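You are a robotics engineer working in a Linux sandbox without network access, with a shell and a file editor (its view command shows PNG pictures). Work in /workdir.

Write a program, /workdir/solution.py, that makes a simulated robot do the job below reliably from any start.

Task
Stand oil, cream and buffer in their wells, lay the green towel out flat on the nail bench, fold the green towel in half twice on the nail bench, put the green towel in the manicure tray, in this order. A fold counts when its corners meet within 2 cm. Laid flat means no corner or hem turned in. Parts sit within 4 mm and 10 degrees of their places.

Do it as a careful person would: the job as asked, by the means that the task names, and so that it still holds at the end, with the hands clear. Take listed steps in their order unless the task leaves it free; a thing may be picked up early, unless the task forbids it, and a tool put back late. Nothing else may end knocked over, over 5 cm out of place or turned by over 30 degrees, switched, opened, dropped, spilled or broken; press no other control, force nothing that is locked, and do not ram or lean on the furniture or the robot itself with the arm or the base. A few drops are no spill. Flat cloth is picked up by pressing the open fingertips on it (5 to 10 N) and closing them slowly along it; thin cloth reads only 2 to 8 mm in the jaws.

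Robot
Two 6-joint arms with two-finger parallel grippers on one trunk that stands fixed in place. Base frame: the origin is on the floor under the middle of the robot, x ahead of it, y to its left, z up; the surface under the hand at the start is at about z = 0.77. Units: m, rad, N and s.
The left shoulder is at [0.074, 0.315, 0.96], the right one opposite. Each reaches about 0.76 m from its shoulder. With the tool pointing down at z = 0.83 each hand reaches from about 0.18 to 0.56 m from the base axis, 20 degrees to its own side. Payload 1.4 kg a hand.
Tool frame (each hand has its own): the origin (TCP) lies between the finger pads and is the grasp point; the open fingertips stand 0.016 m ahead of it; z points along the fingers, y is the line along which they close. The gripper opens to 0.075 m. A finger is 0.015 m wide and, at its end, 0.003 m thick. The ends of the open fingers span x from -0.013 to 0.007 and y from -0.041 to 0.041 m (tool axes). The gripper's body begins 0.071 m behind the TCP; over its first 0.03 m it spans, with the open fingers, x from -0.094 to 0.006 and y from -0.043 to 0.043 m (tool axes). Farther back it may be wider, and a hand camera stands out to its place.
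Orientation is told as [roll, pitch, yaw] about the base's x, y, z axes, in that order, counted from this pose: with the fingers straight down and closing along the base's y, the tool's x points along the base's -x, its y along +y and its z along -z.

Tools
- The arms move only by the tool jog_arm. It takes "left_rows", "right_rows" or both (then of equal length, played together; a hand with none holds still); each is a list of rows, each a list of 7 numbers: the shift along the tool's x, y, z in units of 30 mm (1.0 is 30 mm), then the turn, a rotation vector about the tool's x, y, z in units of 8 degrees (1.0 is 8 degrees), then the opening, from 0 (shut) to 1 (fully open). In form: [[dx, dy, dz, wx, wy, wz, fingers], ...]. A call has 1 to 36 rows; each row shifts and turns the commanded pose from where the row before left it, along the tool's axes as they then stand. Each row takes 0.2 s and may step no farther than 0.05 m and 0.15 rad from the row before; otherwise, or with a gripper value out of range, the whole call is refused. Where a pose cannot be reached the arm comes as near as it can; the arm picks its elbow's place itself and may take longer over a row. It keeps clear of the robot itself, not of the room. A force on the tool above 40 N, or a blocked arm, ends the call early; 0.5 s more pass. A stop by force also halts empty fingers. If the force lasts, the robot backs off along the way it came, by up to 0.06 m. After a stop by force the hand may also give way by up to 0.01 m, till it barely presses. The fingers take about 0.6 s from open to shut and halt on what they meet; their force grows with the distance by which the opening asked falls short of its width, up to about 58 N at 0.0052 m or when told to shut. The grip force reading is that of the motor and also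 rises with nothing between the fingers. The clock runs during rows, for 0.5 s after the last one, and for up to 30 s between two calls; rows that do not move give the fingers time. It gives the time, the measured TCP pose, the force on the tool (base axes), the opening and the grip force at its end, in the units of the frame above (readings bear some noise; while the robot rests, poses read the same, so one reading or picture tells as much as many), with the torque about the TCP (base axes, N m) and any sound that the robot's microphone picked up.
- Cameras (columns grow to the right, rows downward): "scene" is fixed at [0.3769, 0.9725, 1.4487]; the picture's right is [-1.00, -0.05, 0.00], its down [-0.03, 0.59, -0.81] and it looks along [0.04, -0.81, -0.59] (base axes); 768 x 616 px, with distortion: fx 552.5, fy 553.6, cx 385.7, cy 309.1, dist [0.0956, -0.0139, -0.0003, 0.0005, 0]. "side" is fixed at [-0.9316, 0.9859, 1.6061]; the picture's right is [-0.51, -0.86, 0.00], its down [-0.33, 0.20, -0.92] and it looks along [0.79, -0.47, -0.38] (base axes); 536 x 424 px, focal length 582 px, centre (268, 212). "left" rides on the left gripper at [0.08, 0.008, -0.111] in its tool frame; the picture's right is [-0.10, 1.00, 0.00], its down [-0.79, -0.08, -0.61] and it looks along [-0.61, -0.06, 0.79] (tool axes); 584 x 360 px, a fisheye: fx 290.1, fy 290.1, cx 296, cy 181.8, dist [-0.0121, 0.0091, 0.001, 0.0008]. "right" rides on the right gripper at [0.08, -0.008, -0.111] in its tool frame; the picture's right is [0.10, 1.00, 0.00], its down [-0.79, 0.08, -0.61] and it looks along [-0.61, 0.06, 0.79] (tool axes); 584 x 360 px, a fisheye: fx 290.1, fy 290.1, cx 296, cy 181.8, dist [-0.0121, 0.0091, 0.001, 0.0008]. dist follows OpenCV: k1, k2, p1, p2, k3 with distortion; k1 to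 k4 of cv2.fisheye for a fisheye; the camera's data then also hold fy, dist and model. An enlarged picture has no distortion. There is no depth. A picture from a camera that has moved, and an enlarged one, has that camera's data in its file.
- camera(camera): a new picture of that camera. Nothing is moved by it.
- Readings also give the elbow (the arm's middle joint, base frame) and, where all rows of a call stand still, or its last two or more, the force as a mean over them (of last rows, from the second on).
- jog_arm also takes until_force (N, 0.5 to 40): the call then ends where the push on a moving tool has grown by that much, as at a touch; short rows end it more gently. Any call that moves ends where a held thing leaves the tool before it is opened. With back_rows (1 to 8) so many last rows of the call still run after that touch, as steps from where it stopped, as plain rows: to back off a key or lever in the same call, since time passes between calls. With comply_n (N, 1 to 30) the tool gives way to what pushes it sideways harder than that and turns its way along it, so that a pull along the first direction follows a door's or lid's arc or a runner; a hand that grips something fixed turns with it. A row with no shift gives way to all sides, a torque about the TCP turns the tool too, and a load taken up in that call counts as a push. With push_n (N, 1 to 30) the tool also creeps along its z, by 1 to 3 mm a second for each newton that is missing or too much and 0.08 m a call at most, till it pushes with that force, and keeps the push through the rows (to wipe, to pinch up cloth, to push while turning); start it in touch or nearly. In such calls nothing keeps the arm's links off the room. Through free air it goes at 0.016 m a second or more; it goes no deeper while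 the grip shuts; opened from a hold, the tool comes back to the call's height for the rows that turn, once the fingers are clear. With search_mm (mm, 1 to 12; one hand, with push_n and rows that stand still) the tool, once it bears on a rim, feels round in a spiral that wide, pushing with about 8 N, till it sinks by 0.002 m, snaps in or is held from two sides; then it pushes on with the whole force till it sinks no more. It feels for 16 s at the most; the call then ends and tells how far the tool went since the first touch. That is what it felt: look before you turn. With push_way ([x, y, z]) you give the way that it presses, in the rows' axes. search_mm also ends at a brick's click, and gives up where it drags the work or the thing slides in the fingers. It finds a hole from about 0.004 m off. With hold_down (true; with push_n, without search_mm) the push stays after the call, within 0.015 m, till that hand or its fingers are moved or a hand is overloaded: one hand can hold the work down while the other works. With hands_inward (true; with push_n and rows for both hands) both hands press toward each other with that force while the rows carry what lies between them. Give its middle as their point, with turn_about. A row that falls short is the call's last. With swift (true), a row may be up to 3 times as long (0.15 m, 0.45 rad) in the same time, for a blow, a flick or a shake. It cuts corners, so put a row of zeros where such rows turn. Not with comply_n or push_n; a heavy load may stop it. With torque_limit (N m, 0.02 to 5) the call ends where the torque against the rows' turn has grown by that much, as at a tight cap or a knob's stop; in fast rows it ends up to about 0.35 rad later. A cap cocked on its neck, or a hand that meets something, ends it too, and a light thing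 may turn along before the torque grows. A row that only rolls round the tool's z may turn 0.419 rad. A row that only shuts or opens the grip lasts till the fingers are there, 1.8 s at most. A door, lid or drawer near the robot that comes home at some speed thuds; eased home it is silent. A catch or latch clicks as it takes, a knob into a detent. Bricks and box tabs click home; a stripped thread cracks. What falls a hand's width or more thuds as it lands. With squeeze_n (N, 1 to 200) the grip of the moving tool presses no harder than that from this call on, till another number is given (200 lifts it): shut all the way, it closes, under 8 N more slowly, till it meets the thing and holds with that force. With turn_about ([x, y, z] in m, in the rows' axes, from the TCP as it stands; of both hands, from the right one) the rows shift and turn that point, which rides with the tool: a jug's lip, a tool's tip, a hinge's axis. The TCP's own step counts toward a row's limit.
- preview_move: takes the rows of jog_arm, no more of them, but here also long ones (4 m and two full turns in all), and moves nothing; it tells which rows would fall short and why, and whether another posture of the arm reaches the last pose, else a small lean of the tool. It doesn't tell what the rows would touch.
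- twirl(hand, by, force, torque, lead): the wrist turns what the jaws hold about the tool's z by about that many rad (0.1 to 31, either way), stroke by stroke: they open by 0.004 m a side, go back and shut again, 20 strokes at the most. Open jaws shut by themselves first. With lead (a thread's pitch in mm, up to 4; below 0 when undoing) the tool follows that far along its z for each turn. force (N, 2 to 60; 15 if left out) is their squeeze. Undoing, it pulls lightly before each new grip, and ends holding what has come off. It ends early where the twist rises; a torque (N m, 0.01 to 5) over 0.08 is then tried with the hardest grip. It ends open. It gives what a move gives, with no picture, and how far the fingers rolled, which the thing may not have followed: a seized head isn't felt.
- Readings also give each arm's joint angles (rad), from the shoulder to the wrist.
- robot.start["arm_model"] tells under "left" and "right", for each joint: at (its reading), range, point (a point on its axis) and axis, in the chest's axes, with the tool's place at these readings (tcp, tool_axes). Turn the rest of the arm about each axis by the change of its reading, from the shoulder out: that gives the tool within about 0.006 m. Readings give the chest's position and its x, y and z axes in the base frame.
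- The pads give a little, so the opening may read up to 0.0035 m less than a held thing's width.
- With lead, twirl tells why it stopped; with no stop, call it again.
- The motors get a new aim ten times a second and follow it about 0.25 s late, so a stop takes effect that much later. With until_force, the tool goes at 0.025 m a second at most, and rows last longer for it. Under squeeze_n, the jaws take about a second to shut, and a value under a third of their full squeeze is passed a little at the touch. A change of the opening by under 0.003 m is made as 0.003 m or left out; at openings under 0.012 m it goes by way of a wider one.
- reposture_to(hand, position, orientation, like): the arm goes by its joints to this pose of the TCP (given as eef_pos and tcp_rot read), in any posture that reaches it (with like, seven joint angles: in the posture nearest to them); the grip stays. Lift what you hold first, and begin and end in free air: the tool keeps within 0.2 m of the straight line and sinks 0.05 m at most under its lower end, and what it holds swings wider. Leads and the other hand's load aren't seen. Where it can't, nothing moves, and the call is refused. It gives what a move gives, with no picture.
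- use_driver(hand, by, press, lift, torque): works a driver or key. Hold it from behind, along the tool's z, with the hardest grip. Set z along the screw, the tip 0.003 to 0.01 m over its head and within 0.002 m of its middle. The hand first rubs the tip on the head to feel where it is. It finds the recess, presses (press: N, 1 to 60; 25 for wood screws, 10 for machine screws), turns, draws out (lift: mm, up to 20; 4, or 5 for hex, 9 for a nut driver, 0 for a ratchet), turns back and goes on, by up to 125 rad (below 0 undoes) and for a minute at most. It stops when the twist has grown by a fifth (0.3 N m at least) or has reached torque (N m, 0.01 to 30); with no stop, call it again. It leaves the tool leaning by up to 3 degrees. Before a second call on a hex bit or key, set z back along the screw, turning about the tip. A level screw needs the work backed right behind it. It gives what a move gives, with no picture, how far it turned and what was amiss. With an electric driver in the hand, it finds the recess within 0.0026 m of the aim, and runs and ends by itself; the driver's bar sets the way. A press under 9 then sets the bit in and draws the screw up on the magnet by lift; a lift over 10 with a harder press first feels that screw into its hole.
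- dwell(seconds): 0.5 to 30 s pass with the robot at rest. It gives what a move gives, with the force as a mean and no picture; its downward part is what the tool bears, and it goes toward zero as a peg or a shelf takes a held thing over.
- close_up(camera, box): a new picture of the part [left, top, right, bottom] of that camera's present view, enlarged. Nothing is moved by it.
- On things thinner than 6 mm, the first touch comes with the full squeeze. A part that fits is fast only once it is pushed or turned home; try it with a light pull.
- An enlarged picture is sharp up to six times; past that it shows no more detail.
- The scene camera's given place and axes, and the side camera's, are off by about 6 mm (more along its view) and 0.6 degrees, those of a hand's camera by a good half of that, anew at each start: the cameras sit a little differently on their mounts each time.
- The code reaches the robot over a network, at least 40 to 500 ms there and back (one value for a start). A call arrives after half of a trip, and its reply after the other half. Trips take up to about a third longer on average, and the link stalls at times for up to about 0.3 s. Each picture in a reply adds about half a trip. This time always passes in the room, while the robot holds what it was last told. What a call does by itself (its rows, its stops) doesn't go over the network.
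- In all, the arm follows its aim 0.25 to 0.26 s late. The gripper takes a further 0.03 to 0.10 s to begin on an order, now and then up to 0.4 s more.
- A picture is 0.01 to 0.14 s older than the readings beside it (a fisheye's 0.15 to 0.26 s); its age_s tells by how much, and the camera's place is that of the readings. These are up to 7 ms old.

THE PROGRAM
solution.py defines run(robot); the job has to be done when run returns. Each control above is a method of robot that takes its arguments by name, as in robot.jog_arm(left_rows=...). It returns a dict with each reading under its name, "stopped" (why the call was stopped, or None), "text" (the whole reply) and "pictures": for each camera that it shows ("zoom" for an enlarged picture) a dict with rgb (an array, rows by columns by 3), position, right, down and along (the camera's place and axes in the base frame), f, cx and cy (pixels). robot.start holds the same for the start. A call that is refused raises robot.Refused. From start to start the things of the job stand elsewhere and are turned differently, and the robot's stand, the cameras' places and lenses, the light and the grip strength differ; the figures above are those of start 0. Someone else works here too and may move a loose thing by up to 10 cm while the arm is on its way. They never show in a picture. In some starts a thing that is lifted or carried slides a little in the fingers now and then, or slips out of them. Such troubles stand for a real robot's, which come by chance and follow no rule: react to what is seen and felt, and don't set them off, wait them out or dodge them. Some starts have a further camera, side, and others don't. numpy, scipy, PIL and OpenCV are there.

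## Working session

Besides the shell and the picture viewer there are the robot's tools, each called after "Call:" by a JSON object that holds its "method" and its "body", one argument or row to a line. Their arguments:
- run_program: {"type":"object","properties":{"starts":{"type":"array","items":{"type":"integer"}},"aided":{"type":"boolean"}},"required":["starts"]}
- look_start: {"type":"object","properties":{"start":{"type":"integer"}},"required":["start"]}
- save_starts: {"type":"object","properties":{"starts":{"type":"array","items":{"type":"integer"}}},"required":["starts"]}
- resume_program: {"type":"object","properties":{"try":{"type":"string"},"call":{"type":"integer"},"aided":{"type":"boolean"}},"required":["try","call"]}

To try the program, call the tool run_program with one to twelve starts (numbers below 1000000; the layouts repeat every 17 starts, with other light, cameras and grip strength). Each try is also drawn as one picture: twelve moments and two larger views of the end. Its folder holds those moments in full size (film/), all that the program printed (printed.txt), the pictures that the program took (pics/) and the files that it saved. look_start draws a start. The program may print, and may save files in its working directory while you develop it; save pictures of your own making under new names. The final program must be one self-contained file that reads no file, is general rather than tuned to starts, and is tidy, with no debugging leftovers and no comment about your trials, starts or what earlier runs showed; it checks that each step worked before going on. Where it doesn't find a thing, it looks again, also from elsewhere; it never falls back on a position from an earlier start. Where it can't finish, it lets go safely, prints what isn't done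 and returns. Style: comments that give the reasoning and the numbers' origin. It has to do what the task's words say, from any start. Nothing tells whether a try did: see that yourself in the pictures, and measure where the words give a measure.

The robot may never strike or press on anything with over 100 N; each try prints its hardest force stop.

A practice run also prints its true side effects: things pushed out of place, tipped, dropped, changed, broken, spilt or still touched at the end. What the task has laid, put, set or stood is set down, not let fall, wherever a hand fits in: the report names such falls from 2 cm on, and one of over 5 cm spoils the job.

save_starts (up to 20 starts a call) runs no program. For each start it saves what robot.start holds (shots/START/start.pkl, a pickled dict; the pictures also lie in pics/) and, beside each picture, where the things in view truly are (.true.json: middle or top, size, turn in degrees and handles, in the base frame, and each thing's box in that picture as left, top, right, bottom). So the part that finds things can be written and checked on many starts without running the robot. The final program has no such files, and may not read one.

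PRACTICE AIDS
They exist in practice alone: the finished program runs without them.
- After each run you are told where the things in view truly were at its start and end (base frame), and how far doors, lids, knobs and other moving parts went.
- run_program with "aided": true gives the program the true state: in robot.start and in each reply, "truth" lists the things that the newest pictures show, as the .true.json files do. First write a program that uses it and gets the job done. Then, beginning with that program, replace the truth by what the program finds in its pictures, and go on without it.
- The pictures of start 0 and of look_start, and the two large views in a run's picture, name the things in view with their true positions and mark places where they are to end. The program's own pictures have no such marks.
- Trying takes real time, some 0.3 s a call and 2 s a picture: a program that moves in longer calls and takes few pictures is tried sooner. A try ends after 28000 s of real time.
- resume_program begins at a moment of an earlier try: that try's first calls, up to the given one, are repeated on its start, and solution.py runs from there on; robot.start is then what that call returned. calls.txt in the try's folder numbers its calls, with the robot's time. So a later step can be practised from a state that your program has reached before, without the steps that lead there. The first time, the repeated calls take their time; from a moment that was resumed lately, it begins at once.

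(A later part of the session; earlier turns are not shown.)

```bash
cd /workdir && cat strip.py && wc -l src/*.py && cat src/m_main.py src/x_run.py src/x_dev.py | head -200
```

```text
"""Builds the clean program from src/[a-w]_*.py"""
import glob,re,sys,ast
out=[]
for f in sorted(glob.glob('/workdir/src/[a-w]_*.py')):
    for l in open(f):
        if '#DEV' in l or re.match(r'\s*(for [^:]*: |if [^:]*: )?log\(',l): continue
        out.append(l.rstrip('\n'))
s='\n'.join(out).replace('def job(robot)','def run(robot)').rstrip()+'\n'
s=re.sub(r'\n{4,}','\n\n\n',s)
ast.parse(s); open(sys.argv[1] if len(sys.argv)>1 else '/workdir/solution.py','w').write(s)
print(len(s.splitlines()),'lines; long:',[i+1 for i,l in enumerate(s.splitlines()) if len(l)>125])
    77 src/a_head.py
   225 src/b_arm.py
   191 src/c_rig.py
   125 src/d_view.py
   170 src/e_tray.py
   116 src/f_cal.py
    37 src/g_bench.py
   346 src/g_items.py
   187 src/h_cloth.py
   283 src/i_pinch.py
   229 src/j_spread.py
   314 src/k_fold.py
    44 src/m_main.py
    20 src/x_arm.py
   143 src/x_dev.py
    39 src/x_exp.py
    76 src/x_f1.py
    65 src/x_f2.py
    80 src/x_f3.py
    73 src/x_f4.py
    39 src/x_f5.py
    19 src/x_fr.py
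    11 src/x_g0.py
   115 src/x_g1.py
    10 src/x_g2.py
    52 src/x_lib.py
     0 src/x_none.py
    12 src/x_p1.py
    38 src/x_pv.py
     6 src/x_run.py
    77 src/x_vis.py
  3219 total


# ------------------------------------------------------------------------------------------------ the job

STEPS = ["oil, cream and buffer stood in their wells", "the towel laid out flat", "the towel folded twice",
         "the towel put in the tray"]


def set_up(rig):
    """Calibrate, and take the measure of the bench. Returns the tray and the bench."""
    tray, views = calibrate(rig)
    bench = Bench(views, tray)
    for arm in rig.arms:
        arm.fence[1] = bench.mirror_end
    dev_gauge(rig, tray, bench)  #DEV
    return tray, bench


def job(robot):
    rig, done, hands = Rig(robot), [], None
    RIG[0] = rig  #DEV
    try:
        tray, bench = set_up(rig)
        stander = Stander(rig, tray, bench)
        stander.run()
        done.append("stood")
        checkpoint(rig, 'stood')  #DEV
        standing = [item.solid() for item in stander.items]
        hands = Hands(rig, bench, [bench.extractor] + stander.tray.solids() + standing)
        Folder(hands, stander.tray, standing).run(done)
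        # Whatever has left its well in the meantime is stood there again.
        done.remove("stood")
        stander.run()
        done.append("stood")
    except (Trouble, robot.Refused) as trouble:
        print("Stopped:", trouble)
    try:
        if hands:
            hands.put_down()
        rig.park()
    except (Trouble, robot.Refused) as trouble:
        print("The hands could not be drawn back:", trouble)
    missing = [step for step, key in zip(STEPS, ("stood", "flat", "folded", "in the tray")) if key not in done]
    print("Not done: " + "; ".join(missing) if missing else "The job is done.")

CAP=2800
def overdue(more=0): return bool(true('green towel')) and time.time()-T0>CAP+more
@guarded
def run(robot):
    job(Rec(robot))

# ---- development only
import pickle, time, os
np.set_printoptions(precision=4,suppress=True,linewidth=200)
RIG=[None]; LOG=[]; T0=time.time(); D=np.radians
def log(*a):
    r=RIG[0]
    with open('log.txt','a') as f: print('%6.1f %4d #%d'%(r.reply.get('time',0) if r else 0,time.time()-T0,r.robot.n if r else 0),*a,file=f)
def mm(v): return np.round(np.asarray(v)*1000,1)
def true(name,rig=None):
    for t in (rig or RIG[0]).robot.truth:
        if t['name']==name and 'top' not in t: return t
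def keep(name,obj): pickle.dump(obj,open(name+'.pkl','wb'))
def cal_state(rig): return [(a.offset,a.shift,a.mount_turn,a.mount_shift) for a in rig.arms],rig.scene_turn,rig.scene_shift
def set_cal(rig,st):
    for a,s in zip(rig.arms,st[0]): a.offset,a.shift,a.mount_turn,a.mount_shift=s
    rig.scene_turn,rig.scene_shift=st[1:]
class Rec:
    """counts calls, keeps the truth and the readings"""
    def __init__(s,robot,start=None,n=0):
        s.r=robot; s.start=start or robot.start; s.n=n; s.Refused=robot.Refused; s.truth=robot.start.get('truth',[]); s.rows=[]
    def __getattr__(s,name):
        f=getattr(s.r,name)
        def call(**k):
            r=f(**k); s.n+=1
            if r.get('truth'):
                new={(t['name'],'top' in t) for t in r['truth']}
                s.truth=list(r['truth'])+[t for t in s.truth if (t['name'],'top' in t) not in new]
            return r
        return call
def sid(robot):
    p=np.array(robot.start['pictures']['scene']['position']); return '%s'%('_'.join('%.4f'%v for v in p))
def checkpoint(rig,tag,**extra):
    st={k:v for k,v in rig.robot.start.items()}
    keep('ck_'+tag,dict(start=st,n=rig.robot.n,cal=cal_state(rig),cmd=[(a.command,a.grip) for a in rig.arms],**extra)); log('checkpoint',tag)
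def resumed(robot,path):
    d=pickle.load(open(path,'rb')); rig=RIG[0]=Rig(Rec(robot,d['start'],d['n'])); set_cal(rig,d['cal'])
    now=robot.start if 'left_eef_pos' in robot.start else rig.robot.dwell(seconds=0.5)
    rig.take(now)
    for a,c in zip(rig.arms,d['cmd']):
        a.command,a.grip=c if c[0] is not None else (a.q+a.SAG,c[1])
    return rig,d
def variant(name):
    k=0
    while True:
        try: os.close(os.open('/workdir/cache/var_%s_%d'%(name,k),os.O_CREAT|os.O_EXCL)); return k
        except FileExistsError: k+=1
def dev_setup(rig):
    """calibrate, or take it from the cache of this very start (development only)"""
    key='/workdir/cache/c_%s.pkl'%sid(rig.robot)
    if os.path.exists(key):
        st,tp,ty,bd,fence=pickle.load(open(key,'rb')); set_cal(rig,st); log('cached'); tray=Tray(tp[:2],ty)
        bench=Bench.__new__(Bench); bench.__dict__.update(bd); bench.extractor=Solid.__new__(Solid); bench.extractor.__dict__.update(bd['extractor'])
        for a in rig.arms: a.fence=np.array([tray.p[0]+Tray.MIRROR,fence[1]])
        bench.tray_side=tray.box(0)[:,1].min()
    else:
        tray,views=calibrate(rig); bench=Bench(views,tray)
        for a in rig.arms: a.fence[1]=bench.mirror_end
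        data=pickle.dumps((cal_state(rig),tray.p,tray.yaw,dict(bench.__dict__,extractor=bench.extractor.__dict__),rig.left.fence)); open(key,'wb').write(data)
    dev_gauge(rig,tray,bench,False)
    return tray,bench
def dev_gauge(rig,tray,bench,save=True):
    T=true('manicure tray'); top=[t for t in rig.robot.truth if t['name']=='nail bench']
    if T and top:
        turn=wrap(tray.yaw-D(T['yaw'])); GAUGE[:]=[rot_z(turn),tray.p-rot_z(turn)@at(T['centre'][:2],tray.p[2])]
        top=gauge(top[0]['top'])
        log('bench edge',mm(bench.edge-top[0]+0.215),'middle',mm(bench.middle-top[1]),'mirror',mm(bench.mirror_end-top[1]-0.26),'gauge %.1f'%np.degrees(turn))
GAUGE=[np.eye(3),np.zeros(3)]
def gauge(p): return np.asarray(p)@GAUGE[0].T+GAUGE[1]
def off_corner(xy): return np.linalg.norm(corners()[:,:2]-xy,axis=1).min() if true('green towel') else -1
_look=Rig.look
def look(self,arm=None,at_points=None):
    import sys
    return keepview(_look(self,arm,at_points),TAG.pop() if TAG else sys._getframe(1).f_code.co_name.strip('<>'))
Rig.look=look; TAG=[]
def corners(rig=None): return gauge(true('green towel',rig)['own_corners'])
def tw():
    t=true('green towel')
    return (str(np.round(corners()*1000-[0,0,770]).astype(int).tolist())+' open %.2f top %.3f'%(t['lies_open'],t['top_z'])+str({k:v for k,v in t.items() if k not in('name','centre','corners','top_z','own_corners','lies_open','box')} or '')) if t else ''
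def keepview(v,tag):
    rig=RIG[0]; LOG.append(0)
    pickle.dump(dict(tag=tag,cam=v.arm.name if v.arm else 'scene',pic=v.picture,p=v.p,R=v.R,towel=true('green towel'),poses=[a.pose() for a in rig.arms],gaps=[a.gap for a in rig.arms],gauge=list(GAUGE)),open('s%03d_%s.pkl'%(len(LOG),tag),'wb')); return v
def snap(rig,tag,arm=None,pts=None):
    if SNAP: TAG.append(tag); rig.look(arm,pts)
    return ''
SNAP=False
def resume_any(robot,n,call=0):
    st=pickle.load(open('/workdir/shots/%d/start.pkl'%n,'rb')); rig=RIG[0]=Rig(Rec(robot,st,call)); rig.tray,rig.bench=dev_setup(rig)
    rig.take(rig.robot.dwell(seconds=0.5))
    for a in rig.arms: a.command=a.q+a.SAG; a.grip=0.0 if a.gap<0.016 else min(a.gap/0.075,1)
    return rig

NAMES={'oil':'cuticle oil','cream':'hand cream','buffer':'nail buffer'}
def true_foot(item):
    t=true(NAMES[item.name]); return gauge(t['centre'])-[0,0,item.height/2] if t else None
def off_item(item):
    t=true(NAMES[item.name])
    if not t or item.foot is None: return None
    return list(mm(item.foot-true_foot(item)))+([round(np.degrees(wrap(item.yaw-heading(GAUGE[0][:,0])-D(t['yaw']),np.pi/2)),1)] if item.square else [])
def snap_item(rig,item,held):
    if not true(NAMES[item.name]): return ''
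    snap(rig,'held',rig.left); p,R=rig.left.pose(); t=true(NAMES[item.name])
    return 'true-model %s %s'%(mm(true_foot(item)-p-R@held[0]),{k:v for k,v in t.items() if k not in('name','centre','size','box')})
SWEEP=1; TMAX=900

def guarded(f):
    def run(robot):
        try: f(robot)
        except Trouble as t:
            import traceback; log('TROUBLE',t,[f.name for f in traceback.extract_tb(t.__traceback__)][2:]); print('trouble',t)
        except Exception as e:
            import traceback; open('log.txt','a').write(traceback.format_exc()); print('CRASH',repr(e)[:150])
        log('end')
    return run

def keep_sight(item,views,foot,axes,tray):
    LOG.append(0); t=true(NAMES[item.name])
    keep('g%03d_%s'%(len(LOG),item.name),dict(name=item.name,views=[dict(pic=v.picture,p=v.p,R=v.R,hands=v.hands) for v in views],foot=foot,axes=axes,tray=(tray.p,tray.yaw),true=true_foot(item),t=t)); return ''

def pairs():
    if not true('green towel'): return ''
    C=corners(); return 'pairs '+' '.join('%d%d:%s'%(a,b,np.round(1000*(C[a]-C[b])).astype(int).tolist()) for a,b in itertools.combinations(range(4),2) if dist(C[a],C[b])<0.1)

def zoom(rig,arm,xy):
    TAG.append('zoom'); rig.look(arm,[at(xy+[a,b],CLOTH_Z+0.01) for a in (-0.09,0.03) for b in (-0.06,0.06)])
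import builtins
def print(*a,**k):
    if k: return builtins.print(*a,**k)
    log('PRINT',*a)
    if not str(a[0]).startswith('Trying'): builtins.print(*a)

STEPWISE=False
ORDER=[]
def layers(reset=False):
    """corners relative to the bottom one, from the bottom up"""
    if not true('green towel'): return ''
    C=corners()
    if reset or not ORDER:
        o=np.argsort(C[:,2]); b=o[0]; ORDER[:]=[b,3-b,(3-b)^1,b^1]
    T=true('manicure tray')
    return 'L1 %s rel %s tray %s'%(np.round(C[ORDER[0]]*1000).astype(int).tolist(),np.round((C[ORDER[1:]]-C[ORDER[0]])*1000).astype(int).tolist(),(mm(T['centre'][:2]).tolist(),T['yaw']) if T else '')
def side_zoom(rig,arm,r=0.08):
    TAG.append('side'); rig.look(None,[arm.tip()+[a,b,c] for a in (-r,r) for b in (-r,r/2) for c in (-0.02,0.03)])
```

```bash
cd /workdir && sed -n 40,100p fake.py && cat src/k_fold.py
```

```text
        P=np.concatenate([np.linspace(a,b,30) for a,b in zip(s.poly,np.roll(s.poly,-1,0))]); 
        cv2.fillPoly(im,[(np.clip(v.project(np.c_[P,np.full(len(P),0.773)]),-3e3,3e3)*16).astype(np.int32)],(80,130,80),cv2.LINE_AA,4); pic['rgb']=im; return pic
    def camera(s,camera): return dict(pictures={camera:s.shot(camera)},truth=s.truth)
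    def close_up(s,camera,box): return dict(pictures={'zoom':s.shot(camera)},truth=s.truth)
def go(i,fn=None):
    d='/tmp/fk%d'%i; os.makedirs(d,exist_ok=True); os.chdir(d); os.system('rm -f '+d+'/*')
    f=Fake(i); b=[t for t in f.truth if t['name']=='nail bench'][0]['top']; tr=[t for t in f.truth if t['name']=='manicure tray'][0]
    e=b[0]-0.215; m=min((tr['centre'][1]-0.145+b[1]-0.26)/2,b[1]-0.02)
    f.poly=np.array([[e+0.02,m-0.2],[e+0.29,m-0.2],[e+0.29,m+0.2],[e+0.02,m+0.2]])
    S.keepview=lambda v,t:v; S.SNAP=False
    rig=S.RIG[0]=S.Rig(S.Rec(f)); tray=S.Tray(tr['centre'][:2],np.radians(tr['yaw'])); B=S.Bench.__new__(S.Bench); B.edge,B.middle,B.mirror_end,B.tray_side=e,m,b[1]+0.26,tray.box(0)[:,1].min()
    B.extractor=S.Solid([e+0.33,b[1]-0.41],0.845,(0.11,0.153))
    for a in rig.arms: a.fence=np.array([tray.p[0]+0.158,B.mirror_end])
    its=S.items()
    for it in its: it.foot,it.yaw=tray.well(it.name),tray.yaw
    hands=S.Hands(rig,B,[B.extractor]+tray.solids()+[it.solid() for it in its]); f.tray=tray; S.track_tray=lambda rig,tray:(rig.park(),(tray,None))[1]; S.checkpoint=lambda *a,**k:0; S.true=lambda *a:None
    fn(f,hands)
    for nm,so in (('ext',hands.solids[:1]),('tray',hands.solids[1:5]),('items',hands.solids[5:])):
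        cl=min((round(1000*S.clearance(S.hand_points(p,R,g),so)),n[0],np.round(p-B.place(0,0),2).tolist()) for n,p,R,g in f.trace[::2])
        if cl[0]<20: print(' ',nm,cl,end='')
    print('  time',round(f.t))
def step(name,fn,*a):
    try: return fn(*a)
    except S.Trouble as t:
        import traceback; print('  ',name,repr(t),[(f.name,f.lineno) for f in traceback.extract_tb(t.__traceback__)][1:])
def rect(x0,x1,y0,y1): return np.array([[x0,y0],[x1,y0],[x1,y1],[x0,y1]])
def spread(f,h):
    sp=S.Spreader(h); L,R=h.rig.arms; P=f.poly; B=h.bench; pl=lambda *uv: np.array([B.place(u,v)[:2] for u,v in uv])
    c=step('insp',sp.inspect); print('  flat',sp.is_flat(c),end=''); hem=sp.near_hem(c)
    for lay in (sp.lay_outward,sp.lay_inward):
        span=step('near',sp.take_hem,c,hem); step(lay.__name__,lay,span)
    print(' ',[l.split('hangs')[1].strip() for l in open('log.txt') if 'hangs' in l],end='')
    if EXP: return
    drag=sp.drag; lay=sp.join
    sv=h.survey
    def d():
        def s2(*a,**k):
            g=R.tip()[:2]; t=sp.trailing; n=S.left_of(t); f.poly=np.array([g-0.02*t+0.02*n,g-0.02*t-0.03*n,g+0.33*t-0.07*n,g+0.42*t,g+0.36*t+0.06*n]); return sv(*a,**k)
        h.survey=s2
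        try: return drag()
        finally: h.survey=sv
    def l(*a):
        lay(*a); f.poly=pl((0.3,0.2),(0.06,0.08),(0.3,-0.19))
    sp.drag=d; sp.join=l
    for k in range(3):
        f.poly=pl((0.05,0.05),(0.05,-0.1),(0.22,-0.12),(0.2,0.08)); c=sp.inspect(); step('corner',sp.take_corner,c); step('open',sp.open_out); h.put_down()
    step('corner',sp.take_corner,sp.inspect()); h.carry({R:[(B.place(0.1,0,0.4),None)]}); h.put_down()
def fold(f,h):
    GAP[0]=0.008
    fo=S.Folder(h,f.tray,h.solids[-3:]); c=step('insp',fo.see_flat); marks=[len(f.trace)]
    step('f1',fo.first_fold,c); marks.append(len(f.trace)); x,y=fo.home
    f.poly=rect(x-0.075,x+0.07,y-0.207,y+0.207); c=fo.see_strip(); step('f2',fo.second_fold,c); marks.append(len(f.trace))
    f.poly=rect(x-0.075,x+0.07,y-0.207,y-0.0); fo.packet=np.array([x,y-0.1]); fo.toward_fold=np.array([0,1.]); c=fo.see_packet()
    step('tray',fo.into_tray,c); marks.append(len(f.trace))
    x,y=f.tray.to_base(f.tray.OPEN_MIDDLE)[:2]; f.poly=rect(x-0.07,x+0.07,y-0.135,y+0.07); c=step('see',fo.see_packet)
    if c: print(' in',fo.in_tray(c),end=''); step('again',fo.into_tray,c)
    print('  lean',[[round(np.degrees(fn([np.arccos(-R[2,2]) for n,p,R,g in f.trace[a:b] if g<0.01] or [0]))) for fn in (min,max)] for a,b in zip(marks,marks[1:])],[l.split('way in')[1].strip() for l in open('log.txt') if 'way in' in l],end='')
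S.overdue=lambda more=0:False
EXP=int(os.environ.get('EXP',0))
if __name__=='__main__':
    for i in map(int,sys.argv[2:]): print('start',i,end=''); go(i,globals()[sys.argv[1]])


class Folder:
    """Folds the flat towel twice and puts it in the tray."""

    INSET = 0.03    # how far from the short hems the first fold is pinched
    # The second fold leaves the outer layer 2 cm behind the inner one, as it has farther to go round. Pinches that
    # are turned by this much (rad) slide the halves of the first fold along each other, which makes up for half of it.
    SKEW = 0.24
    TILT = -0.41    # rad: at the packet's fold, this brings the outer fingertip lower than the inner by its thickness
    CURL = 0.3      # rad: rolled on to this tilt, the hand slides the layers back by as much as the tray's rim drags them

    def __init__(self, hands, tray, standing):
        self.hands, self.rig, self.bench, self.tray, self.standing = hands, hands.rig, hands.bench, tray, standing
        # The once folded towel is laid where the right hand reaches its left end and the left hand its middle.
        self.home = np.array([min(self.bench.edge + 0.11, 0.5), min(-0.14, tray.box(0)[:, 1].min() - LONG / 2 - 0.042)])
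        self.packet, self.toward_fold = None, None  # about where the twice folded towel lies, and the way to its fold
        self.neat = True    # whether the corners have met so far
        self.stagger = 0.0  # how far the halves of the first fold have slid along each other
        self.covered = None     # the corner that the second fold was laid on

    @staticmethod
    def axes(cloth):
        """The middle of the towel's rectangle, the way of its longer sides (to the left), and its length and width."""
        a, b, c, _ = corners = cloth.rectangle()
        long, short = sorted([a - b, c - b], key=np.linalg.norm, reverse=True)
        return corners.mean(0), unit(long) * np.sign(long[1]), np.linalg.norm(long), np.linalg.norm(short)

    def checked(self, cloth, lengths, widths, what):
        """The towel, if it makes a full rectangle of about this size. Layers that do not meet make it larger."""
        _, _, length, width = self.axes(cloth)
        log(what, mm([length, width]), 'fill %.2f' % (cloth.area / length / width), pairs(), tw())
        if not (lengths[0] < length < lengths[1] and widths[0] < width < widths[1] and cloth.area > 0.8 * length * width):
            raise Lost("the towel is not %s" % what)
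        return cloth

    def require(self, apart, which):
        """Reject a fold whose corners are too far apart, as long as there is time to lay the towel out again.

        The task allows 20 mm, and the pictures tell the distance to within about 3 mm.
        """
        print("The corners of the %s fold lie about %.0f mm apart." % (which, 1000 * apart))
        if apart > 0.019 and self.rig.reply["time"] < PATIENCE - 400:
            raise Lost("the corners do not meet")
        self.neat = self.neat and apart < 0.02

    def see_flat(self):
        cloth = Spreader(self.hands).inspect()
        if not Spreader.is_flat(cloth):
            raise Lost("the towel no longer lies flat")
        return cloth

    def first_fold(self, cloth):
        """Long hem onto long hem, with both hands.

        A pinch leaves a ripple that would spoil the corners' meeting, so the towel is pinched on the line of the fold.
        Lifted, its halves hang side by side with their corners free, and they are drawn down onto the bench together.
        """
        hands, rig = self.hands, self.rig
        middle, along, _, _ = self.axes(cloth)
        ahead = -left_of(along)
        places = {}
        for arm in rig.arms:
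            xy = middle + arm.side * along * (LONG / 2 - self.INSET)
            places[arm] = xy, hands.steady(arm, [at(xy, BENCH_Z + h) for h in (-0.01, 0.03)], heading(-arm.side * along) + self.SKEW)
        hands.hover(places, hands.OPENING)
        for arm, (xy, R) in places.items():
            near, outward = Cloth([rig.look(arm)]), arm.side * along
            centre, end = near.centre(xy, ahead, 0.018), near.border(xy - 0.02 * outward, outward, 0.03)
            if true('green towel'): C = corners(); ends = C[np.argsort(C[:, 1] * arm.side)[2:], :2]; log(' true', mm(np.dot(ends.mean(0) - centre, ahead)), mm(dist(*ends)))  #DEV
            log(' free', [mm(c) for c, _, _ in near.free_corners()])
            log(' centre', arm.name, mm(centre - xy), 'inset', mm(dist(end, xy)), 'width', mm(dist(near.border(xy, ahead, 0.018), near.border(xy, -ahead, 0.018))))
            if dist(centre, xy) > 0.012 or abs(np.dot(end - xy, outward) - self.INSET) > 0.025:
                raise Lost("the towel has been moved")
            # The corners end up apart by twice the pinch's error, so the far and the near look are averaged.
            # The upper half comes down about 7 mm farther than the lower one, so it is made that much shorter.
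            places[arm] = (centre + xy) / 2 + 0.003 * ahead, R
        hands.lift({arm: (xy, R, (0, 0)) for arm, (xy, R) in places.items()}, 0.003, 0.003)
        span, depth = dist(*(xy for xy, _ in places.values())), SHORT / 2 - hands.OPENING / 2
        routes = {}
        for arm, (xy, R) in places.items():
            end, R = self.home + [-0.07, arm.side * span / 2], rot_z(-self.SKEW) @ R
            # The way down is shallow while the hems touch, so that both halves trail and neither can splay forward.
            routes[arm] = [hands.slanted(arm, at(xy, BENCH_Z + depth + 0.045), R)] + [
                hands.slanted(arm, at(end + [back, 0], BENCH_Z + h), rot_z(-heading(ahead)) @ R) for back, h in (
                    (depth + 0.08, depth + 0.05), (depth + 0.075, depth + 0.035), (depth - 0.025, depth - 0.025),
                    (0.03, 0.035), (0, 0.012))]
        hands.convey({arm: route[:2] for arm, route in routes.items()}, 0.12, rest=3)
        log(' hangs', [mm(a.gap) for a in rig.arms], [mm(a.tip()) for a in rig.arms], [round(np.degrees(a.lean())) for a in rig.arms], tw())
        hands.convey({arm: route[2:] for arm, route in routes.items()}, 0.1)
        log(' down', [mm(a.tip()) for a in rig.arms], tw())
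        hands.release(rig.arms, 0.04)

    def see_strip(self):
        places = {arm: self.home + [-0.02, 0.16 * arm.side] for arm in self.rig.arms}
        cloth = self.hands.survey(places, CLOTH_Z + 0.003, 0.0)
        middle, along, _, _ = self.axes(self.checked(cloth, (0.39, 0.445), (0.125, 0.168), "folded once"))
        ahead, across = -left_of(along), []
        self.stagger = cloth.setback(cloth.views[0], along, ahead)
        for view, outward in zip(cloth.views, (along, -along)):
            # A lower corner that falls short may be hidden. It still widens the strip's end beyond 0.132 m,
            # by half as much; but as the fold's bulge varies, only a width over 0.14 m tells.
            width = cloth.breadth(middle + 0.18 * outward, ahead, 0.015)
            across += [cloth.notch(outward, ahead) - 0.001, cloth.setback(view, ahead, outward) + 0.005,
                       (width > 0.14) * 2.4 * (width - 0.132)]
        self.require(np.hypot(self.stagger + 0.001, max(across)), "first")
        return cloth

    def second_fold(self, cloth):
        """Short hem onto short hem: the right hand turns the left half over like a page, and the other stays as it lies.

        One finger stands on the bench beyond the hem and sweeps both layers up against the other, which pins them.
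        """
        hands, rig, arm = self.hands, self.rig, self.rig.right
        opening, reach, inset = 0.07, 0.063, 0.042   # the inner finger stands so far from the short and the long hem
        along = self.axes(cloth)[1]
        start, goal = (cloth.extreme(side * along - left_of(along)) for side in (1, -1))
        along = unit(start - goal)
        ahead = -left_of(along)
        place = lambda: start - inset * ahead - along * (reach - opening / 2)
        yaw = heading(ahead)
        # Some lean keeps the hand's body from the extractor at the end of the turn.
        lean = max(hands.least_lean(arm, [(at(place() + 0.01 * along, BENCH_Z + h), yaw, -0.05) for h in (-0.01, 0.04)]), 0.25)
        R = hands.tilted(yaw, lean, -0.05)
        rig.park(rig.left)
        hands.hover({arm: (place(), R)}, opening)
        start = Cloth([rig.look(arm)], CLOTH_Z + 0.003).box_corner(start, along, ahead)
        if true('green towel'): C = corners()[:, :2]; log(' start', mm(start), mm((C - start) @ along), mm((C - start) @ ahead), 'lean %.0f' % np.degrees(lean))  #DEV
        hands.lift({arm: (place(), R, -along * opening / 2)}, 0.005, 0.006, 0.018)
        spot, held = hands.pinched[arm], start - hands.pressed[arm] + along * opening / 2
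        # By as much as the hand fell short of its sweep, the towel has been dragged to the left.
        goal = goal + along * (opening / 2 - np.dot(hands.pressed[arm] - spot, along))
        # Let go, the hem springs out to 17 mm less than the length it was held by, and 1 mm ahead (both measured).
        end = lambda: goal + along * (np.dot(held, along) - 0.017) - ahead * (np.dot(held, ahead) + 0.001)
        # The arc keeps inside the circle round the fold, so that the lower half is never pulled at.
        arc = lambda *stops: [hands.pose(at(spot + s * (end() - spot), BENCH_Z + h), hands.tilted(yaw, lean, tilt))
                              for s, h, tilt in stops]
        hands.convey({arm: arc((0.15, 0.055, 0), (0.4, 0.08, 0), (0.6, 0.08, 0))}, 0.1, rest=2)
        log(' mid', mm(arm.gap), 'held', mm(held), tw())
        try:
            if arm.gap < 0.006:
                raise Lost("a layer slipped from the fingers")
            goal = Cloth([rig.look(arm)], CLOTH_Z + 0.003).box_corner(goal, -along, ahead)
        except Lost:
            hands.convey({arm: arc((0.4, 0.08, 0), (0.15, 0.055, 0), (0, 0.02, 0))}, 0.1)
            raise
        if true('green towel'): C = corners()[:, :2]; log(' goal', mm(goal), mm((C - goal) @ along), mm((C - goal) @ ahead))  #DEV
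        route = arc((0.82, 0.06, 0.5), (0.94, 0.035, 0.8), (1, 0.016, 0.8))
        hands.convey({arm: route}, 0.1)
        rig.settle({arm: route[-1]}, 0.003, 1)
        log(' down', mm(arm.gap), mm(arm.tip() - at(end(), BENCH_Z)), tw())
        # Freed, the pinched hem springs open. The lower finger is then drawn out from under it.
        hands.release([arm], opening, {arm: UP}, at(-opening * along, 0.01))
        self.packet, self.toward_fold, self.covered = goal + along * LONG / 4 - ahead * SHORT / 4, along, goal

    def ground(self, xy):
        """The height of what the towel lies on there."""
        return Tray.FLOOR if np.all(abs(self.tray.to_own(xy)) < Tray.HALF) else BENCH_Z

    def see_packet(self):
        arm = self.rig.right if self.packet[1] < 0 else self.rig.left
        self.rig.park(self.rig.other(arm))
        cloth = self.hands.survey({arm: self.packet}, self.ground(self.packet) + 0.014, 0.0, twice=True)
        self.packet, along, _, _ = self.axes(cloth)
        self.toward_fold = along * np.sign(np.dot(along, self.toward_fold))
        zoom(self.rig, arm, cloth.rectangle()[2])  #DEV
        return self.checked(cloth, (0.17, 0.25), (0.11, 0.19), "folded twice")

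    def scatter(self, cloth):
        """How far apart the packet's four corners are at the most."""
        outward, ahead, view = -self.toward_fold, -left_of(self.toward_fold), cloth.views[-1]
        # The top layer's corner is in plain sight. Seen aslant, its height adds 4 mm to a notch that it makes.
        top = np.hypot(cloth.setback(view, outward, ahead) + 0.0015,
                       max(cloth.setback(view, ahead, outward), cloth.notch(outward, ahead) - 0.004))
        # The lowest one lies a stagger behind the covered corner. That has slid a little with the upper half,
        # by 3.5 mm and 0.3 of what this ends beyond its first place (measured).
        corner = cloth.box_corner(cloth.extreme(outward + ahead), outward, ahead)
        beyond = 0.7 * np.dot(corner - self.covered, outward) - 0.0035
        # A neat packet measures 0.214 by 0.145 m, and a half that is out of line adds to that.
        excess = max(np.subtract(self.axes(cloth)[2:], (0.214, 0.145)))
        return max(top, np.hypot(self.stagger + beyond, 0.007), 2 * excess, cloth.notch(ahead, outward))

    def into_tray(self, cloth):
        """Take the packet by its fold, which holds all layers together, and draw it over the rim into the open part."""
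        hands, rig, arm = self.hands, self.rig, self.rig.left
        self.tray = track_tray(rig, self.tray)[0]
        along, length = self.toward_fold, self.axes(cloth)[2]
        # One finger stands 12 mm beside the fold and pushes it up against the other, which pins the packet 26 mm in.
        # A deeper pinch would leave the lower half slack, and it would stay behind on the rim.
        outside, span = 0.012, 0.038
        yaw, xy = heading(-left_of(along)), self.packet + along * (length / 2 + outside - span / 2)
        ground, opening = self.ground(xy), span / np.cos(self.TILT)
        lean = hands.least_lean(arm, [(at(xy - along * back, ground + h), yaw, self.TILT)
                                      for back in (0, 0.03) for h in (-0.005, 0.035)])
        R = hands.tilted(yaw, lean, self.TILT)
        if clearance(hand_points(*hands.pose(at(xy, ground + 0.009), R), opening), self.tray.solids() + self.standing) < 0.003:
            raise Lost("the hand has no room beside the towel")
        hands.hover({arm: (xy, R)}, opening, 0.06)
        near = Cloth([rig.look(arm)], ground + 0.014)
        seen = near.border(xy - 0.03 * along, along, 0.02) + along * (outside - span / 2)
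        log(' fold', mm(seen - xy), 'lean', round(np.degrees(lean)), layers(True))
        if dist(seen, xy) > 0.03:
            raise Lost("the towel has been moved")
        hands.lift({arm: (seen, R, -along * span / 2)}, ground - BENCH_Z + 0.009, 0.0055)
        log(' lifted', layers())
        route = self.way_in(hands.pinched[arm], length, lean)
        try:
            for k, pose in enumerate(route[:-1] if STEPWISE else ()):  #DEV
                hands.convey({arm: [pose]}, 0.1); log(' at', mm(arm.tip()), mm(arm.gap), layers()); route = route[1:]  #DEV
            hands.convey({arm: route}, 0.1)
        finally:
            self.toward_fold = way(arm.yaw() + np.pi / 2)
            self.packet = arm.tip()[:2] - 0.075 * self.toward_fold
        log(' down', mm(arm.tip()), mm(arm.gap), layers())
        hands.release([arm], 0.04)
        log(' released', layers())

    def way_in(self, spot, length, lean):
        """The poses by which the left hand draws the packet from a spot into the tray, and sets it down."""
        hands, arm, tray = self.hands, self.rig.left, self.tray
        quarters = round(tray.yaw / (np.pi / 2))
        yaw, half = tray.yaw - quarters * np.pi / 2, tray.OPEN_HALF[1 - quarters % 2]
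        ahead, inward, middle = way(yaw), way(yaw + np.pi / 2), tray.to_base(tray.OPEN_MIDDLE)[:2]
        # Stops: how far ahead of the open part's middle and how far beyond it, the height, and the hand's turn.
        # The packet's middle trails 3 cm less than half its length behind the fingers.
        lead = length / 2 - 0.03
        if 2 * half > length + 0.02:
            stops = [(-0.005, -half - 0.04, 0.06, 0), (-0.005, 0.0, 0.055, 0), (-0.005, lead - 0.01, 0.045, 0),
                     (-0.005, lead + 0.003, 0.028, 0)]
        else:
            # It only fits crosswise. So it comes in at the far side, and is swung round while its end is still on the rim.
            stops = [(0.035, -half - 0.04, 0.06, 0), (0.035, lead - 0.03, 0.055, 0), (-0.02, lead - 0.03, 0.05, 0.6),
                     (-0.065, 0.025, 0.045, 1.2), (-lead - 0.008, 0.0, 0.045, 1.65), (-lead - 0.01, 0.0, 0.028, 1.65)]
        stops = [(at(middle + u * ahead + v * inward, BENCH_Z + h), yaw + turn) for u, v, h, turn in stops]
        while len(stops) > 2 and np.dot(stops[0][0][:2] - spot, self.toward_fold) < 0.04:
            del stops[0]
        # A trailing end follows late, so the hand swings a little beyond the line of entry first.
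        aside, gap = (stops[0][0][:2] - spot) @ np.c_[ahead, inward]
        if gap > 0.15:
            stops.insert(0, (at(spot + 0.11 * inward + 1.2 * aside * ahead, BENCH_Z + 0.05), yaw))
        stops.insert(0, (at(spot + 0.03 * self.toward_fold, BENCH_Z + 0.05), heading(-left_of(self.toward_fold))))
        before = [hands.slanted(arm, tip, hands.tilted(turned, lean, self.TILT))
                  for tip, turned in stops[:-2] if self.ground(tip) == BENCH_Z]
        # In the tray, the hand's axes change no more than it takes to keep 15 mm from the things in the wells.
        options = []
        for new, tilt in itertools.product(np.arange(0, hands.MOST_LEAN, 0.025), np.linspace(self.TILT, self.CURL, 4)):
            poses = [hands.pose(tip, hands.tilted(turned, new, tilt)) for tip, turned in stops[len(before):]]
            if min(arm.room(*pose) for pose in poses) > 0:
                clear = min(clearance(hand_points(*pose, 0.04), self.standing) for pose in poses)
                options.append((min(clear, 0.015) - 0.002 * abs(new - lean) + 0.004 * tilt, poses, new, tilt))
        if not options:
            raise Lost("the tray is out of the left hand's reach")
        log(' way in', 'lean %.2f' % lean, np.round(max(options, key=lambda option: option[0])[2:], 2), mm(max(o[0] for o in options)), mm(lead))
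        return before + max(options, key=lambda option: option[0])[1]

    def in_tray(self, cloth):
        """Whether the packet lies within the tray's walls, and keeps off the wells."""
        own = self.tray.to_own(cloth.outline)
        log(' beyond', mm(own.min(0)), mm(own.max(0)))
        return np.all(abs(own) < Tray.HALF + 0.004) and own[:, 1].max() < Tray.WELLS["cream"][1] - 0.01

    def repeat(self, see, step, cloth=None):
        """Do a step, and again if it fails but leaves the towel in shape; see() objects if it does not."""
        for _ in range(3):
            cloth = cloth or see()
            try:
                return step(cloth)
            except Lost as lost:
                print("Trying again, as", lost)
                self.hands.put_down()
                cloth = None
        raise Lost("the towel cannot be taken up")

    def fold(self, cloth):
        """Fold the flat towel twice, and return the packet."""
        self.neat = True
        self.repeat(self.see_flat, self.first_fold, cloth)
        self.repeat(self.see_strip, self.second_fold)
        cloth = self.see_packet()
        self.require(self.scatter(cloth), "second")
        return cloth

    def stow(self, cloth):
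        """Put the packet in the tray, and draw it farther in if some of it is left outside."""
        for _ in range(3):
            self.repeat(self.see_packet, self.into_tray, cloth)
            cloth = self.see_packet()
            if self.in_tray(cloth):
                return
        raise Trouble("the towel does not lie within the tray")

    def run(self, done):
        """Do the towel's steps, and note each in done. If a fold goes wrong, the towel is laid out flat again."""
        first = len(done)
        for attempt in range(20):
            del done[first:]
            cloth, self.packet = Spreader(self.hands).run(anew=attempt > 0), None
            done.append("flat")
            checkpoint(self.rig, 'flat%d' % attempt)  #DEV
            try:
                cloth = self.fold(cloth)
                if self.neat:
                    done.append("folded")
                checkpoint(self.rig, 'packet', packet=self.packet)  #DEV
                self.stow(cloth)
                done.append("in the tray")
                return
            except Lost as lost:
                if self.packet is not None and self.ground(self.packet) > BENCH_Z:
                    raise   # in the tray it cannot be spread again
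                print("Trying again, as", lost)
                self.hands.put_down()
        del done[first:]
        raise Trouble("the folds do not come out right")
```

```bash
cd /workdir && sed -i 's/^    GAP\[0\]=0.008$/    GAP[0]=0.008; S.PATIENCE=0/' fake.py && (timeout 100 python3 fake.py fold 10 > /tmp/a.txt 2>&1 & timeout 100 python3 fake.py fold 0 > /tmp/b.txt 2>&1 & timeout 100 python3 fake.py spread 1 > /tmp/c.txt 2>&1 & wait; tail -n 12 /tmp/a.txt /tmp/b.txt /tmp/c.txt)
```

```text
==> /tmp/a.txt <==
start 10The corners of the first fold lie about 32 mm apart.
 in True  lean [[0, 34], [29, 53], [26, 35]] ['lean 0.45 [0.45 0.3 ] 16.2 71.2', 'lean 0.03 [0.02 0.3 ] 16.2 67.5']  tray (7, 'l', [0.12, 0.44, 0.02])  time 124

==> /tmp/b.txt <==
start 0The corners of the first fold lie about 32 mm apart.
 in False   again Lost("a place is out of the left arm's reach") [('into_tray', 2179), ('least_lean', 1688)]
  lean [[0, 24], [14, 47], [14, 30]] ['lean 0.12 [0.22 0.3 ] 16.0 71.2']  ext (16, 'r', [0.13, -0.34, 0.04])  time 114

==> /tmp/c.txt <==
start 1  flat True  ['345.0 [9, 9]', 'in 345.0 [49, 49]']  ext (14, 'r', [0.13, -0.35, 0.03])  time 338
```

```bash
cd /workdir && python3 strip.py /tmp/clean.py && python3 undef.py /tmp/clean.py u; grep -n "STEPWISE\|log(\|true(\|DEV\|snap(\|zoom(\|checkpoint\|overdue\|keep(" /tmp/clean.py; cat src/j_spread.py
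```

```text
2281 lines; long: [1131, 1132, 2011, 2064, 2132]
unused ['force', 'sees']
unused local hand_blocks 144 ['gap', 'finger']
unused local hand_points 157 ['first', 'second', 't']
unused local follow 354 ['rest']
unused local settle 399 ['within']
unused local fingers 413 ['rows']
unused local box 646 ['margin', 'height']
unused local search_tray 704 ['image', 'cells']
unused local search_camera 765 ['image']
unused local tint 942 ['images']
unused local prism 953 ['radius', 'low', 'high']
unused local fit 999 ['sunk']
unused local misses 1022 ['p', 'R', 'shifts']
unused local hover 1564 ['height']
unused local take 1576 ['step']
unused local lambda 1582 ['height']
unused local convey 1632 ['passed']
unused local genexpr 1643 ['arm']
unused local stretched 1676 ['span', 'stations']
unused local curtain 1682 ['span', 'u', 'h', 'tilt']
unused local release 1699 ['away', 'step']
unused local inspect 1752 ['v']
unused local take_hem 1871 ['cloth']
unused local way_in 2148 ['middle']
592:    cast = np.log(colour / [1.1, 1.0, 0.91])
696:    return np.where(wood, 2 * np.log(g) - np.log(r), np.nan).astype(np.float32)
1374:        shade = sample(np.log(blurred(view.rgb, 0.7).sum(-1) + 30), view.project(np.insert(xy, 2, self.z, -1)))
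1419:            shade = np.where(view.hidden(), np.float32("nan"), np.log(blurred(view.rgb, 0.7).sum(-1) + 30))


PATIENCE = 3600     # s of the robot's time, after which no new attempt on the towel is begun


class Spreader:
    """Lays the towel out flat, with its long sides along the bench.

    Whatever the towel hangs from, its lowest point is a true corner, and when it is then drawn down onto the bench
    that corner trails. So each lay hands over a corner to pinch for the next, till both ends of a long hem are held.
    """

    def __init__(self, hands):
        self.hands, self.rig, self.bench = hands, hands.rig, hands.bench
        self.takes = 0
        self.trailing = None    # the way to the end that trailed when the towel was last laid, if it has a corner there

    def inspect(self):
        """The towel as both hands see it; if they do not, the scene camera shows them where to look."""
        hands = self.hands
        for v in (0.17, 0.32, 0.17):
            cloth = hands.survey({arm: self.bench.place(0.09, v * arm.side) for arm in self.rig.arms}, yaw=0.0, twice=True)
            if cloth.area > 0.1 * LONG * SHORT:
                return cloth
            cloth = hands.overview()
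            if cloth.area > 0.05 * LONG * SHORT:
                return hands.survey({self.rig.right: cloth.plan.xy[cloth.mask].mean(0)}, twice=True)
        raise Trouble("the towel is nowhere to be seen")

    def take_corner(self, cloth):
        """Take the towel with the right hand: by a corner that lies free, or else by a tip of its outline."""
        hands, arm, middle = self.hands, self.rig.right, cloth.plan.xy[cloth.mask].mean(0)
        self.takes += 1
        tips = [(cloth.extreme(way(angle)), way(angle)) for angle in np.radians(np.arange(0, 360, 30))]
        corners = [corner[:2] for corner in cloth.free_corners()]
        # A fold can look like a corner. A true one is likeliest where the towel trailed, or where it sticks out farthest.
        reach = lambda tip: dist(tip[0], middle) if self.trailing is None else np.dot(tip[0], self.trailing)
        for group in (corners, tips):
            group.sort(key=reach, reverse=self.takes % 5 != 0)  # now and then the order changes, to get out of a rut
        for corner, pointing in corners + tips:
            if hands.can_pinch(arm, cloth, corner, -pointing):
                self.rig.park(self.rig.left)
                return hands.pinch(arm, cloth, corner, pointing, -pointing)
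        raise Lost("the towel lies out of the right hand's reach")

    def drag(self):
        """Hang the towel from the right hand and draw it down to the right. Returns it as the left hand then sees it."""
        hands, arm, place, edge = self.hands, self.rig.right, self.bench.place, self.bench.edge
        for deeper in (0.0, 0.04, 0.07):
            # It hangs as far to the left as the arm gets, and comes down in front of the extractor. On a distant bench
            # it stays nearer the edge, so that the other hand can reach its end.
            u = np.clip(0.52 - edge, 0.14, 0.17) + deeper
            v = next((v for v in np.arange(0.14, -0.1, -0.02)
                      if arm.least_lean(place(u, v, 0.49), arm.outward(place(u, v)), most=1.5) is not None), -0.1)
            top, end = place(u, v, 0.49), place(0.125 + deeper / 2, max(v - 0.5, -0.41), 0.02)
            hands.carry({arm: [(arm.tip() + [0, 0, 0.12], arm.yaw()), (top, None)]}, 0.25, rest=3)
            log(' hung', round(v, 2), mm(arm.gap), tw())
            # The hand's last turn decides which flap falls on top, so it differs from one take to the next.
            hands.carry({arm: [(top - [0, 0, 0.035], None), (end, (-0.7, 0.0, 0.9)[self.takes % 3])]})
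            self.trailing = unit((top - end)[:2])
            cloth = hands.survey({self.rig.left: arm.tip()[:2] + 0.34 * self.trailing}, twice=True)
            # The bench is slippery: with 15 cm of the towel over its edge, all of it may slide off when it is let go.
            overhang = (cloth.mask & (cloth.plan.xy[..., 0] < edge)).any(0).sum() * cloth.plan.step
            log(' dragged', 'overhang', mm(overhang), tw())
            if overhang < 0.15:
                break
        return cloth

    def join(self, arm, cloth, corner, pointing):
        """Take a corner with the free hand, and lay the towel out between the two, away from the robot.

        It is first let down beyond the bench's edge, which then combs its lower end back.
        """
        hands, chord = self.hands, self.rig.other(arm).tip()[:2] - corner
        hands.pinch(arm, cloth, corner, pointing, chord)
        # The towel has lain that long between the two places, so this span cannot strain it.
        span = np.linalg.norm(chord) - hands.holding[arm]
        hands.stretched(span, [(0.08, 0.12), (0.06, 0.295), (-0.035, 0.295)], 0.2, 3)
        log(' hangs', mm(span), tw())
        # The flaps trail by 0.2 m; on a distant bench the hands stop sooner, so that they can still reach their corners.
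        hands.stretched(span, [(-0.035, 0.215), (0.1, 0.175), (np.clip(0.615 - self.bench.edge, 0.25, 0.29), 0.025)])
        self.trailing = np.array([-1.0, 0.0])
        log(' laid out', tw())

    def open_out(self):
        """With a corner in the right hand, try to get hold of both ends of a long hem, and lay the towel by them.

        The left hand takes the trailing corner, which is the opposite one. The other two hang down as flaps and trail
        when laid. Each has a long hem to the hand on the far side from it, and the upper one can be taken in exchange.
        """
        hands, (left, right) = self.hands, self.rig.arms
        cloth, grip = self.drag(), right.tip()
        tail = cloth.extreme(self.trailing)
        log(' length', mm(dist(tail, grip[:2])))
        if dist(tail, grip[:2]) < 0.27 or not hands.can_pinch(left, cloth, tail, -self.trailing):
            raise Lost("no corner trails within the left hand's reach")
        hands.carry({right: [(grip + at(0.025 * self.trailing, 0), 0.0)]})  # slack for the pinch
        self.join(left, cloth, tail, self.trailing)
        # The hand with the poorer hold lets go to have a look: more than 6 mm in the jaws is more than one corner.
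        arm, other = (right, left) if right.gap > max(0.006, left.gap) else (left, right)
        spot, grip = arm.tip()[:2], other.tip()[:2]
        hands.release([arm])
        aside = max(0.05, 0.22 - dist(spot, grip) / 2)  # the hands keep 0.22 m apart
        cloth = hands.survey({arm: self.bench.place(0.08, aside * arm.side)}, yaw=0.0, twice=True)
        for taker, holder in ((arm, grip), (other, spot)):
            option = cloth.hem_toward(holder)
            log(' swap', taker.name, option is not None)
            if option and hands.can_pinch(taker, cloth, option[0], holder - option[0]):
                if taker is other:
                    # The upper flap is the other hand's to take, so this one goes back to its own corner.
                    outward, near = unit(spot - grip), hands.survey({arm: spot - [0.03, 0]})
                    hands.pinch(arm, near, near.extreme(outward, spot, 0.09), outward, option[0] - spot)
                    hands.release([other])
                self.join(taker, cloth, *option)
                break
        hands.release(list(hands.holding))

    def hem_pinch(self, arm, cloth, corner, along):
        """A pinch that closes across the near hem, 3 cm from its end, or farther in if the hand needs the room."""
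        hands, yaw = self.hands, heading(-arm.side * along)
        for inset in (0.03, 0.05, 0.07):
            xy = hands.footing(cloth, corner - arm.side * inset * along - 0.02 * left_of(along), hands.OPENING, yaw)
            if xy is not None:
                R = hands.steady(arm, [at(xy, BENCH_Z + h) for h in (-0.01, 0.03)], yaw)
                if hands.is_clear(xy, R, hands.OPENING):
                    return xy, R
        raise Lost("the %s hand finds no pinch on the hem" % arm.name)

    def near_hem(self, cloth):
        """For each arm its end of the hem next to the robot; or None if no long hem lies there to be taken."""
        ends = {arm: cloth.extreme(np.array([-1.0, arm.side])) for arm in self.rig.arms}
        chord, share = ends[self.rig.left] - ends[self.rig.right], cloth.area / LONG / SHORT
        log('near hem', mm(np.linalg.norm(chord)), 'area %.2f' % share)
        # Of a towel that is mostly open, a hem will do that has a corner turned in.
        if share < 0.58 or np.linalg.norm(chord) < (LONG - 0.09 if share > 0.8 else LONG - 0.05):
            return None
        try:
            for arm, end in ends.items():
                self.hem_pinch(arm, cloth, end, unit(chord))
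        except Lost:
            return None
        return ends

    def take_hem(self, cloth, ends):
        """Pinch up the near hem across its length, so that the towel will hang free of ribs. Returns the taut span."""
        hands, rig, self.trailing = self.hands, self.rig, None
        along = unit(ends[rig.left] - ends[rig.right])
        places = {arm: self.hem_pinch(arm, cloth, end, along) for arm, end in ends.items()}
        hands.hover(places, hands.OPENING, 0.06)
        insets = 0.0
        for arm in rig.arms:
            near = Cloth([rig.look(arm)])
            end = near.extreme(arm.side * along + left_of(along), ends[arm], 0.06)
            try:
                places[arm] = self.hem_pinch(arm, near, end, along)
            except Lost:
                if dist(end, ends[arm]) > 0.025:
                    raise
            insets += arm.side * np.dot(end - places[arm][0], along)
            log(' hem', arm.name, 'true off', mm(off_corner(end)), 'pinch', mm(places[arm][0] - end), 'moved', mm(end - ends[arm]))
        hands.lift({arm: (xy, R, (0, 0)) for arm, (xy, R) in places.items()})
        # What slack the hem has is drawn out, but by no more than the arms would give if it had none.
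        apart = dist(*(xy for xy, _ in places.values()))
        return np.clip(np.clip(LONG + 0.005 - insets, apart, apart + 0.03), 0.26, 0.35)

    def lay_outward(self, span):
        """Let the towel down beyond the bench's edge and draw it away from the robot, which turns it over."""
        self.hands.curtain(span, [(0.08, 0.12), (0.04, 0.245), (-0.05, 0.245)], 0.18, rest=2)
        log(' hangs', mm(span), [round(np.degrees(a.lean())) for a in self.rig.arms], tw())
        self.hands.curtain(span, [(-0.05, 0.175), (0.09, 0.14), (0.27, 0.022)], 0.15)
        log(' laid out', tw())
        self.hands.release(self.rig.arms, 0.04)

    def lay_inward(self, span):
        """Hang the towel, 0.205 m deep, over the place of its far hem and draw it down toward the robot."""
        hands = self.hands
        hands.curtain(span, [(0.1, 0.14), (0.24, 0.245), (0.345, 0.235)], 0.18, rest=3)
        log(' hangs in', mm(span), [round(np.degrees(a.lean())) for a in self.rig.arms], tw())
        # A shallow descent at the touch drags the lower hem a little, so that it cannot curl under.
        hands.curtain(span, [(0.33, 0.226), (0.255, 0.18), (0.18, 0.115), (0.112, 0.04), (0.085, 0.012)], 0.11)
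        log(' down', [mm(a.tip()) for a in self.rig.arms], tw())
        hands.release(self.rig.arms, hands.OPENING, dict.fromkeys(self.rig.arms, (-1, 0, 0)))

    @staticmethod
    def is_flat(cloth):
        """A corner that is turned in is missing from the outline, and a hem that is turned in makes it short."""
        free = [corner for corner, _, _ in cloth.free_corners()]
        if cloth.area < 0.92 * LONG * SHORT or not free:
            return False
        box = cloth.rectangle()
        corners = np.array([min(free, key=lambda corner: dist(corner, place)) for place in box])
        sides = np.linalg.norm(corners - np.roll(corners, -1, axis=0), axis=1)
        log('flat?', mm(sides), mm(np.linalg.norm(corners - box, axis=1)), 'area %.3f' % (cloth.area / LONG / SHORT))
        # The least that this towel turns in is 2 cm; the cameras measure a side to within 1 cm.
        return (np.linalg.norm(corners - box, axis=1).max() < 0.04 and min(sides[::2]) > LONG - 0.014
                and min(sides[1::2]) > SHORT - 0.025 and np.mean(sides[1::2]) > SHORT - 0.02)

    def run(self, anew):
        """Returns the towel lying flat. If it is to be laid anew, the way it lies now does not count."""
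        hands, lays = self.hands, ""    # the lays by a hem since the last drag: i for inward, o for outward
        for attempt in range(40):
            try:
                cloth = self.inspect()
                log('inspect', tw())
                if self.is_flat(cloth) and (attempt or not anew):
                    return cloth
                if self.rig.reply["time"] > PATIENCE:
                    break
                if overdue(): break  #DEV
                ends = self.near_hem(cloth) if len(lays) < 8 else None
                if not ends:
                    lays = ""
                    self.take_corner(cloth)
                    self.open_out()
                    continue
                free = all(any(dist(end, corner[0]) < 0.012 for corner in cloth.free_corners()) for end in ends.values())
                lays += "-"
                span = self.take_hem(cloth, ends)
                # Only the inward lay leaves the held hem flat, but it keeps whatever is turned in at that hem. So if
                # the jaws read two layers or a corner is missing, that hem is first made the one that hangs free.
                single = max(arm.gap for arm in self.rig.arms) < 0.0063
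                inward = single and (free or "i" not in lays[-2:]) and not lays.endswith("ii-")
                lays = lays[:-1] + "oi"[int(inward)]
                log(' lays', lays, 'free', free)
                (self.lay_inward if inward else self.lay_outward)(span)
            except Lost as lost:
                print("Trying again, as", lost)
                hands.put_down()
        raise Trouble("the towel does not come to lie flat")
```

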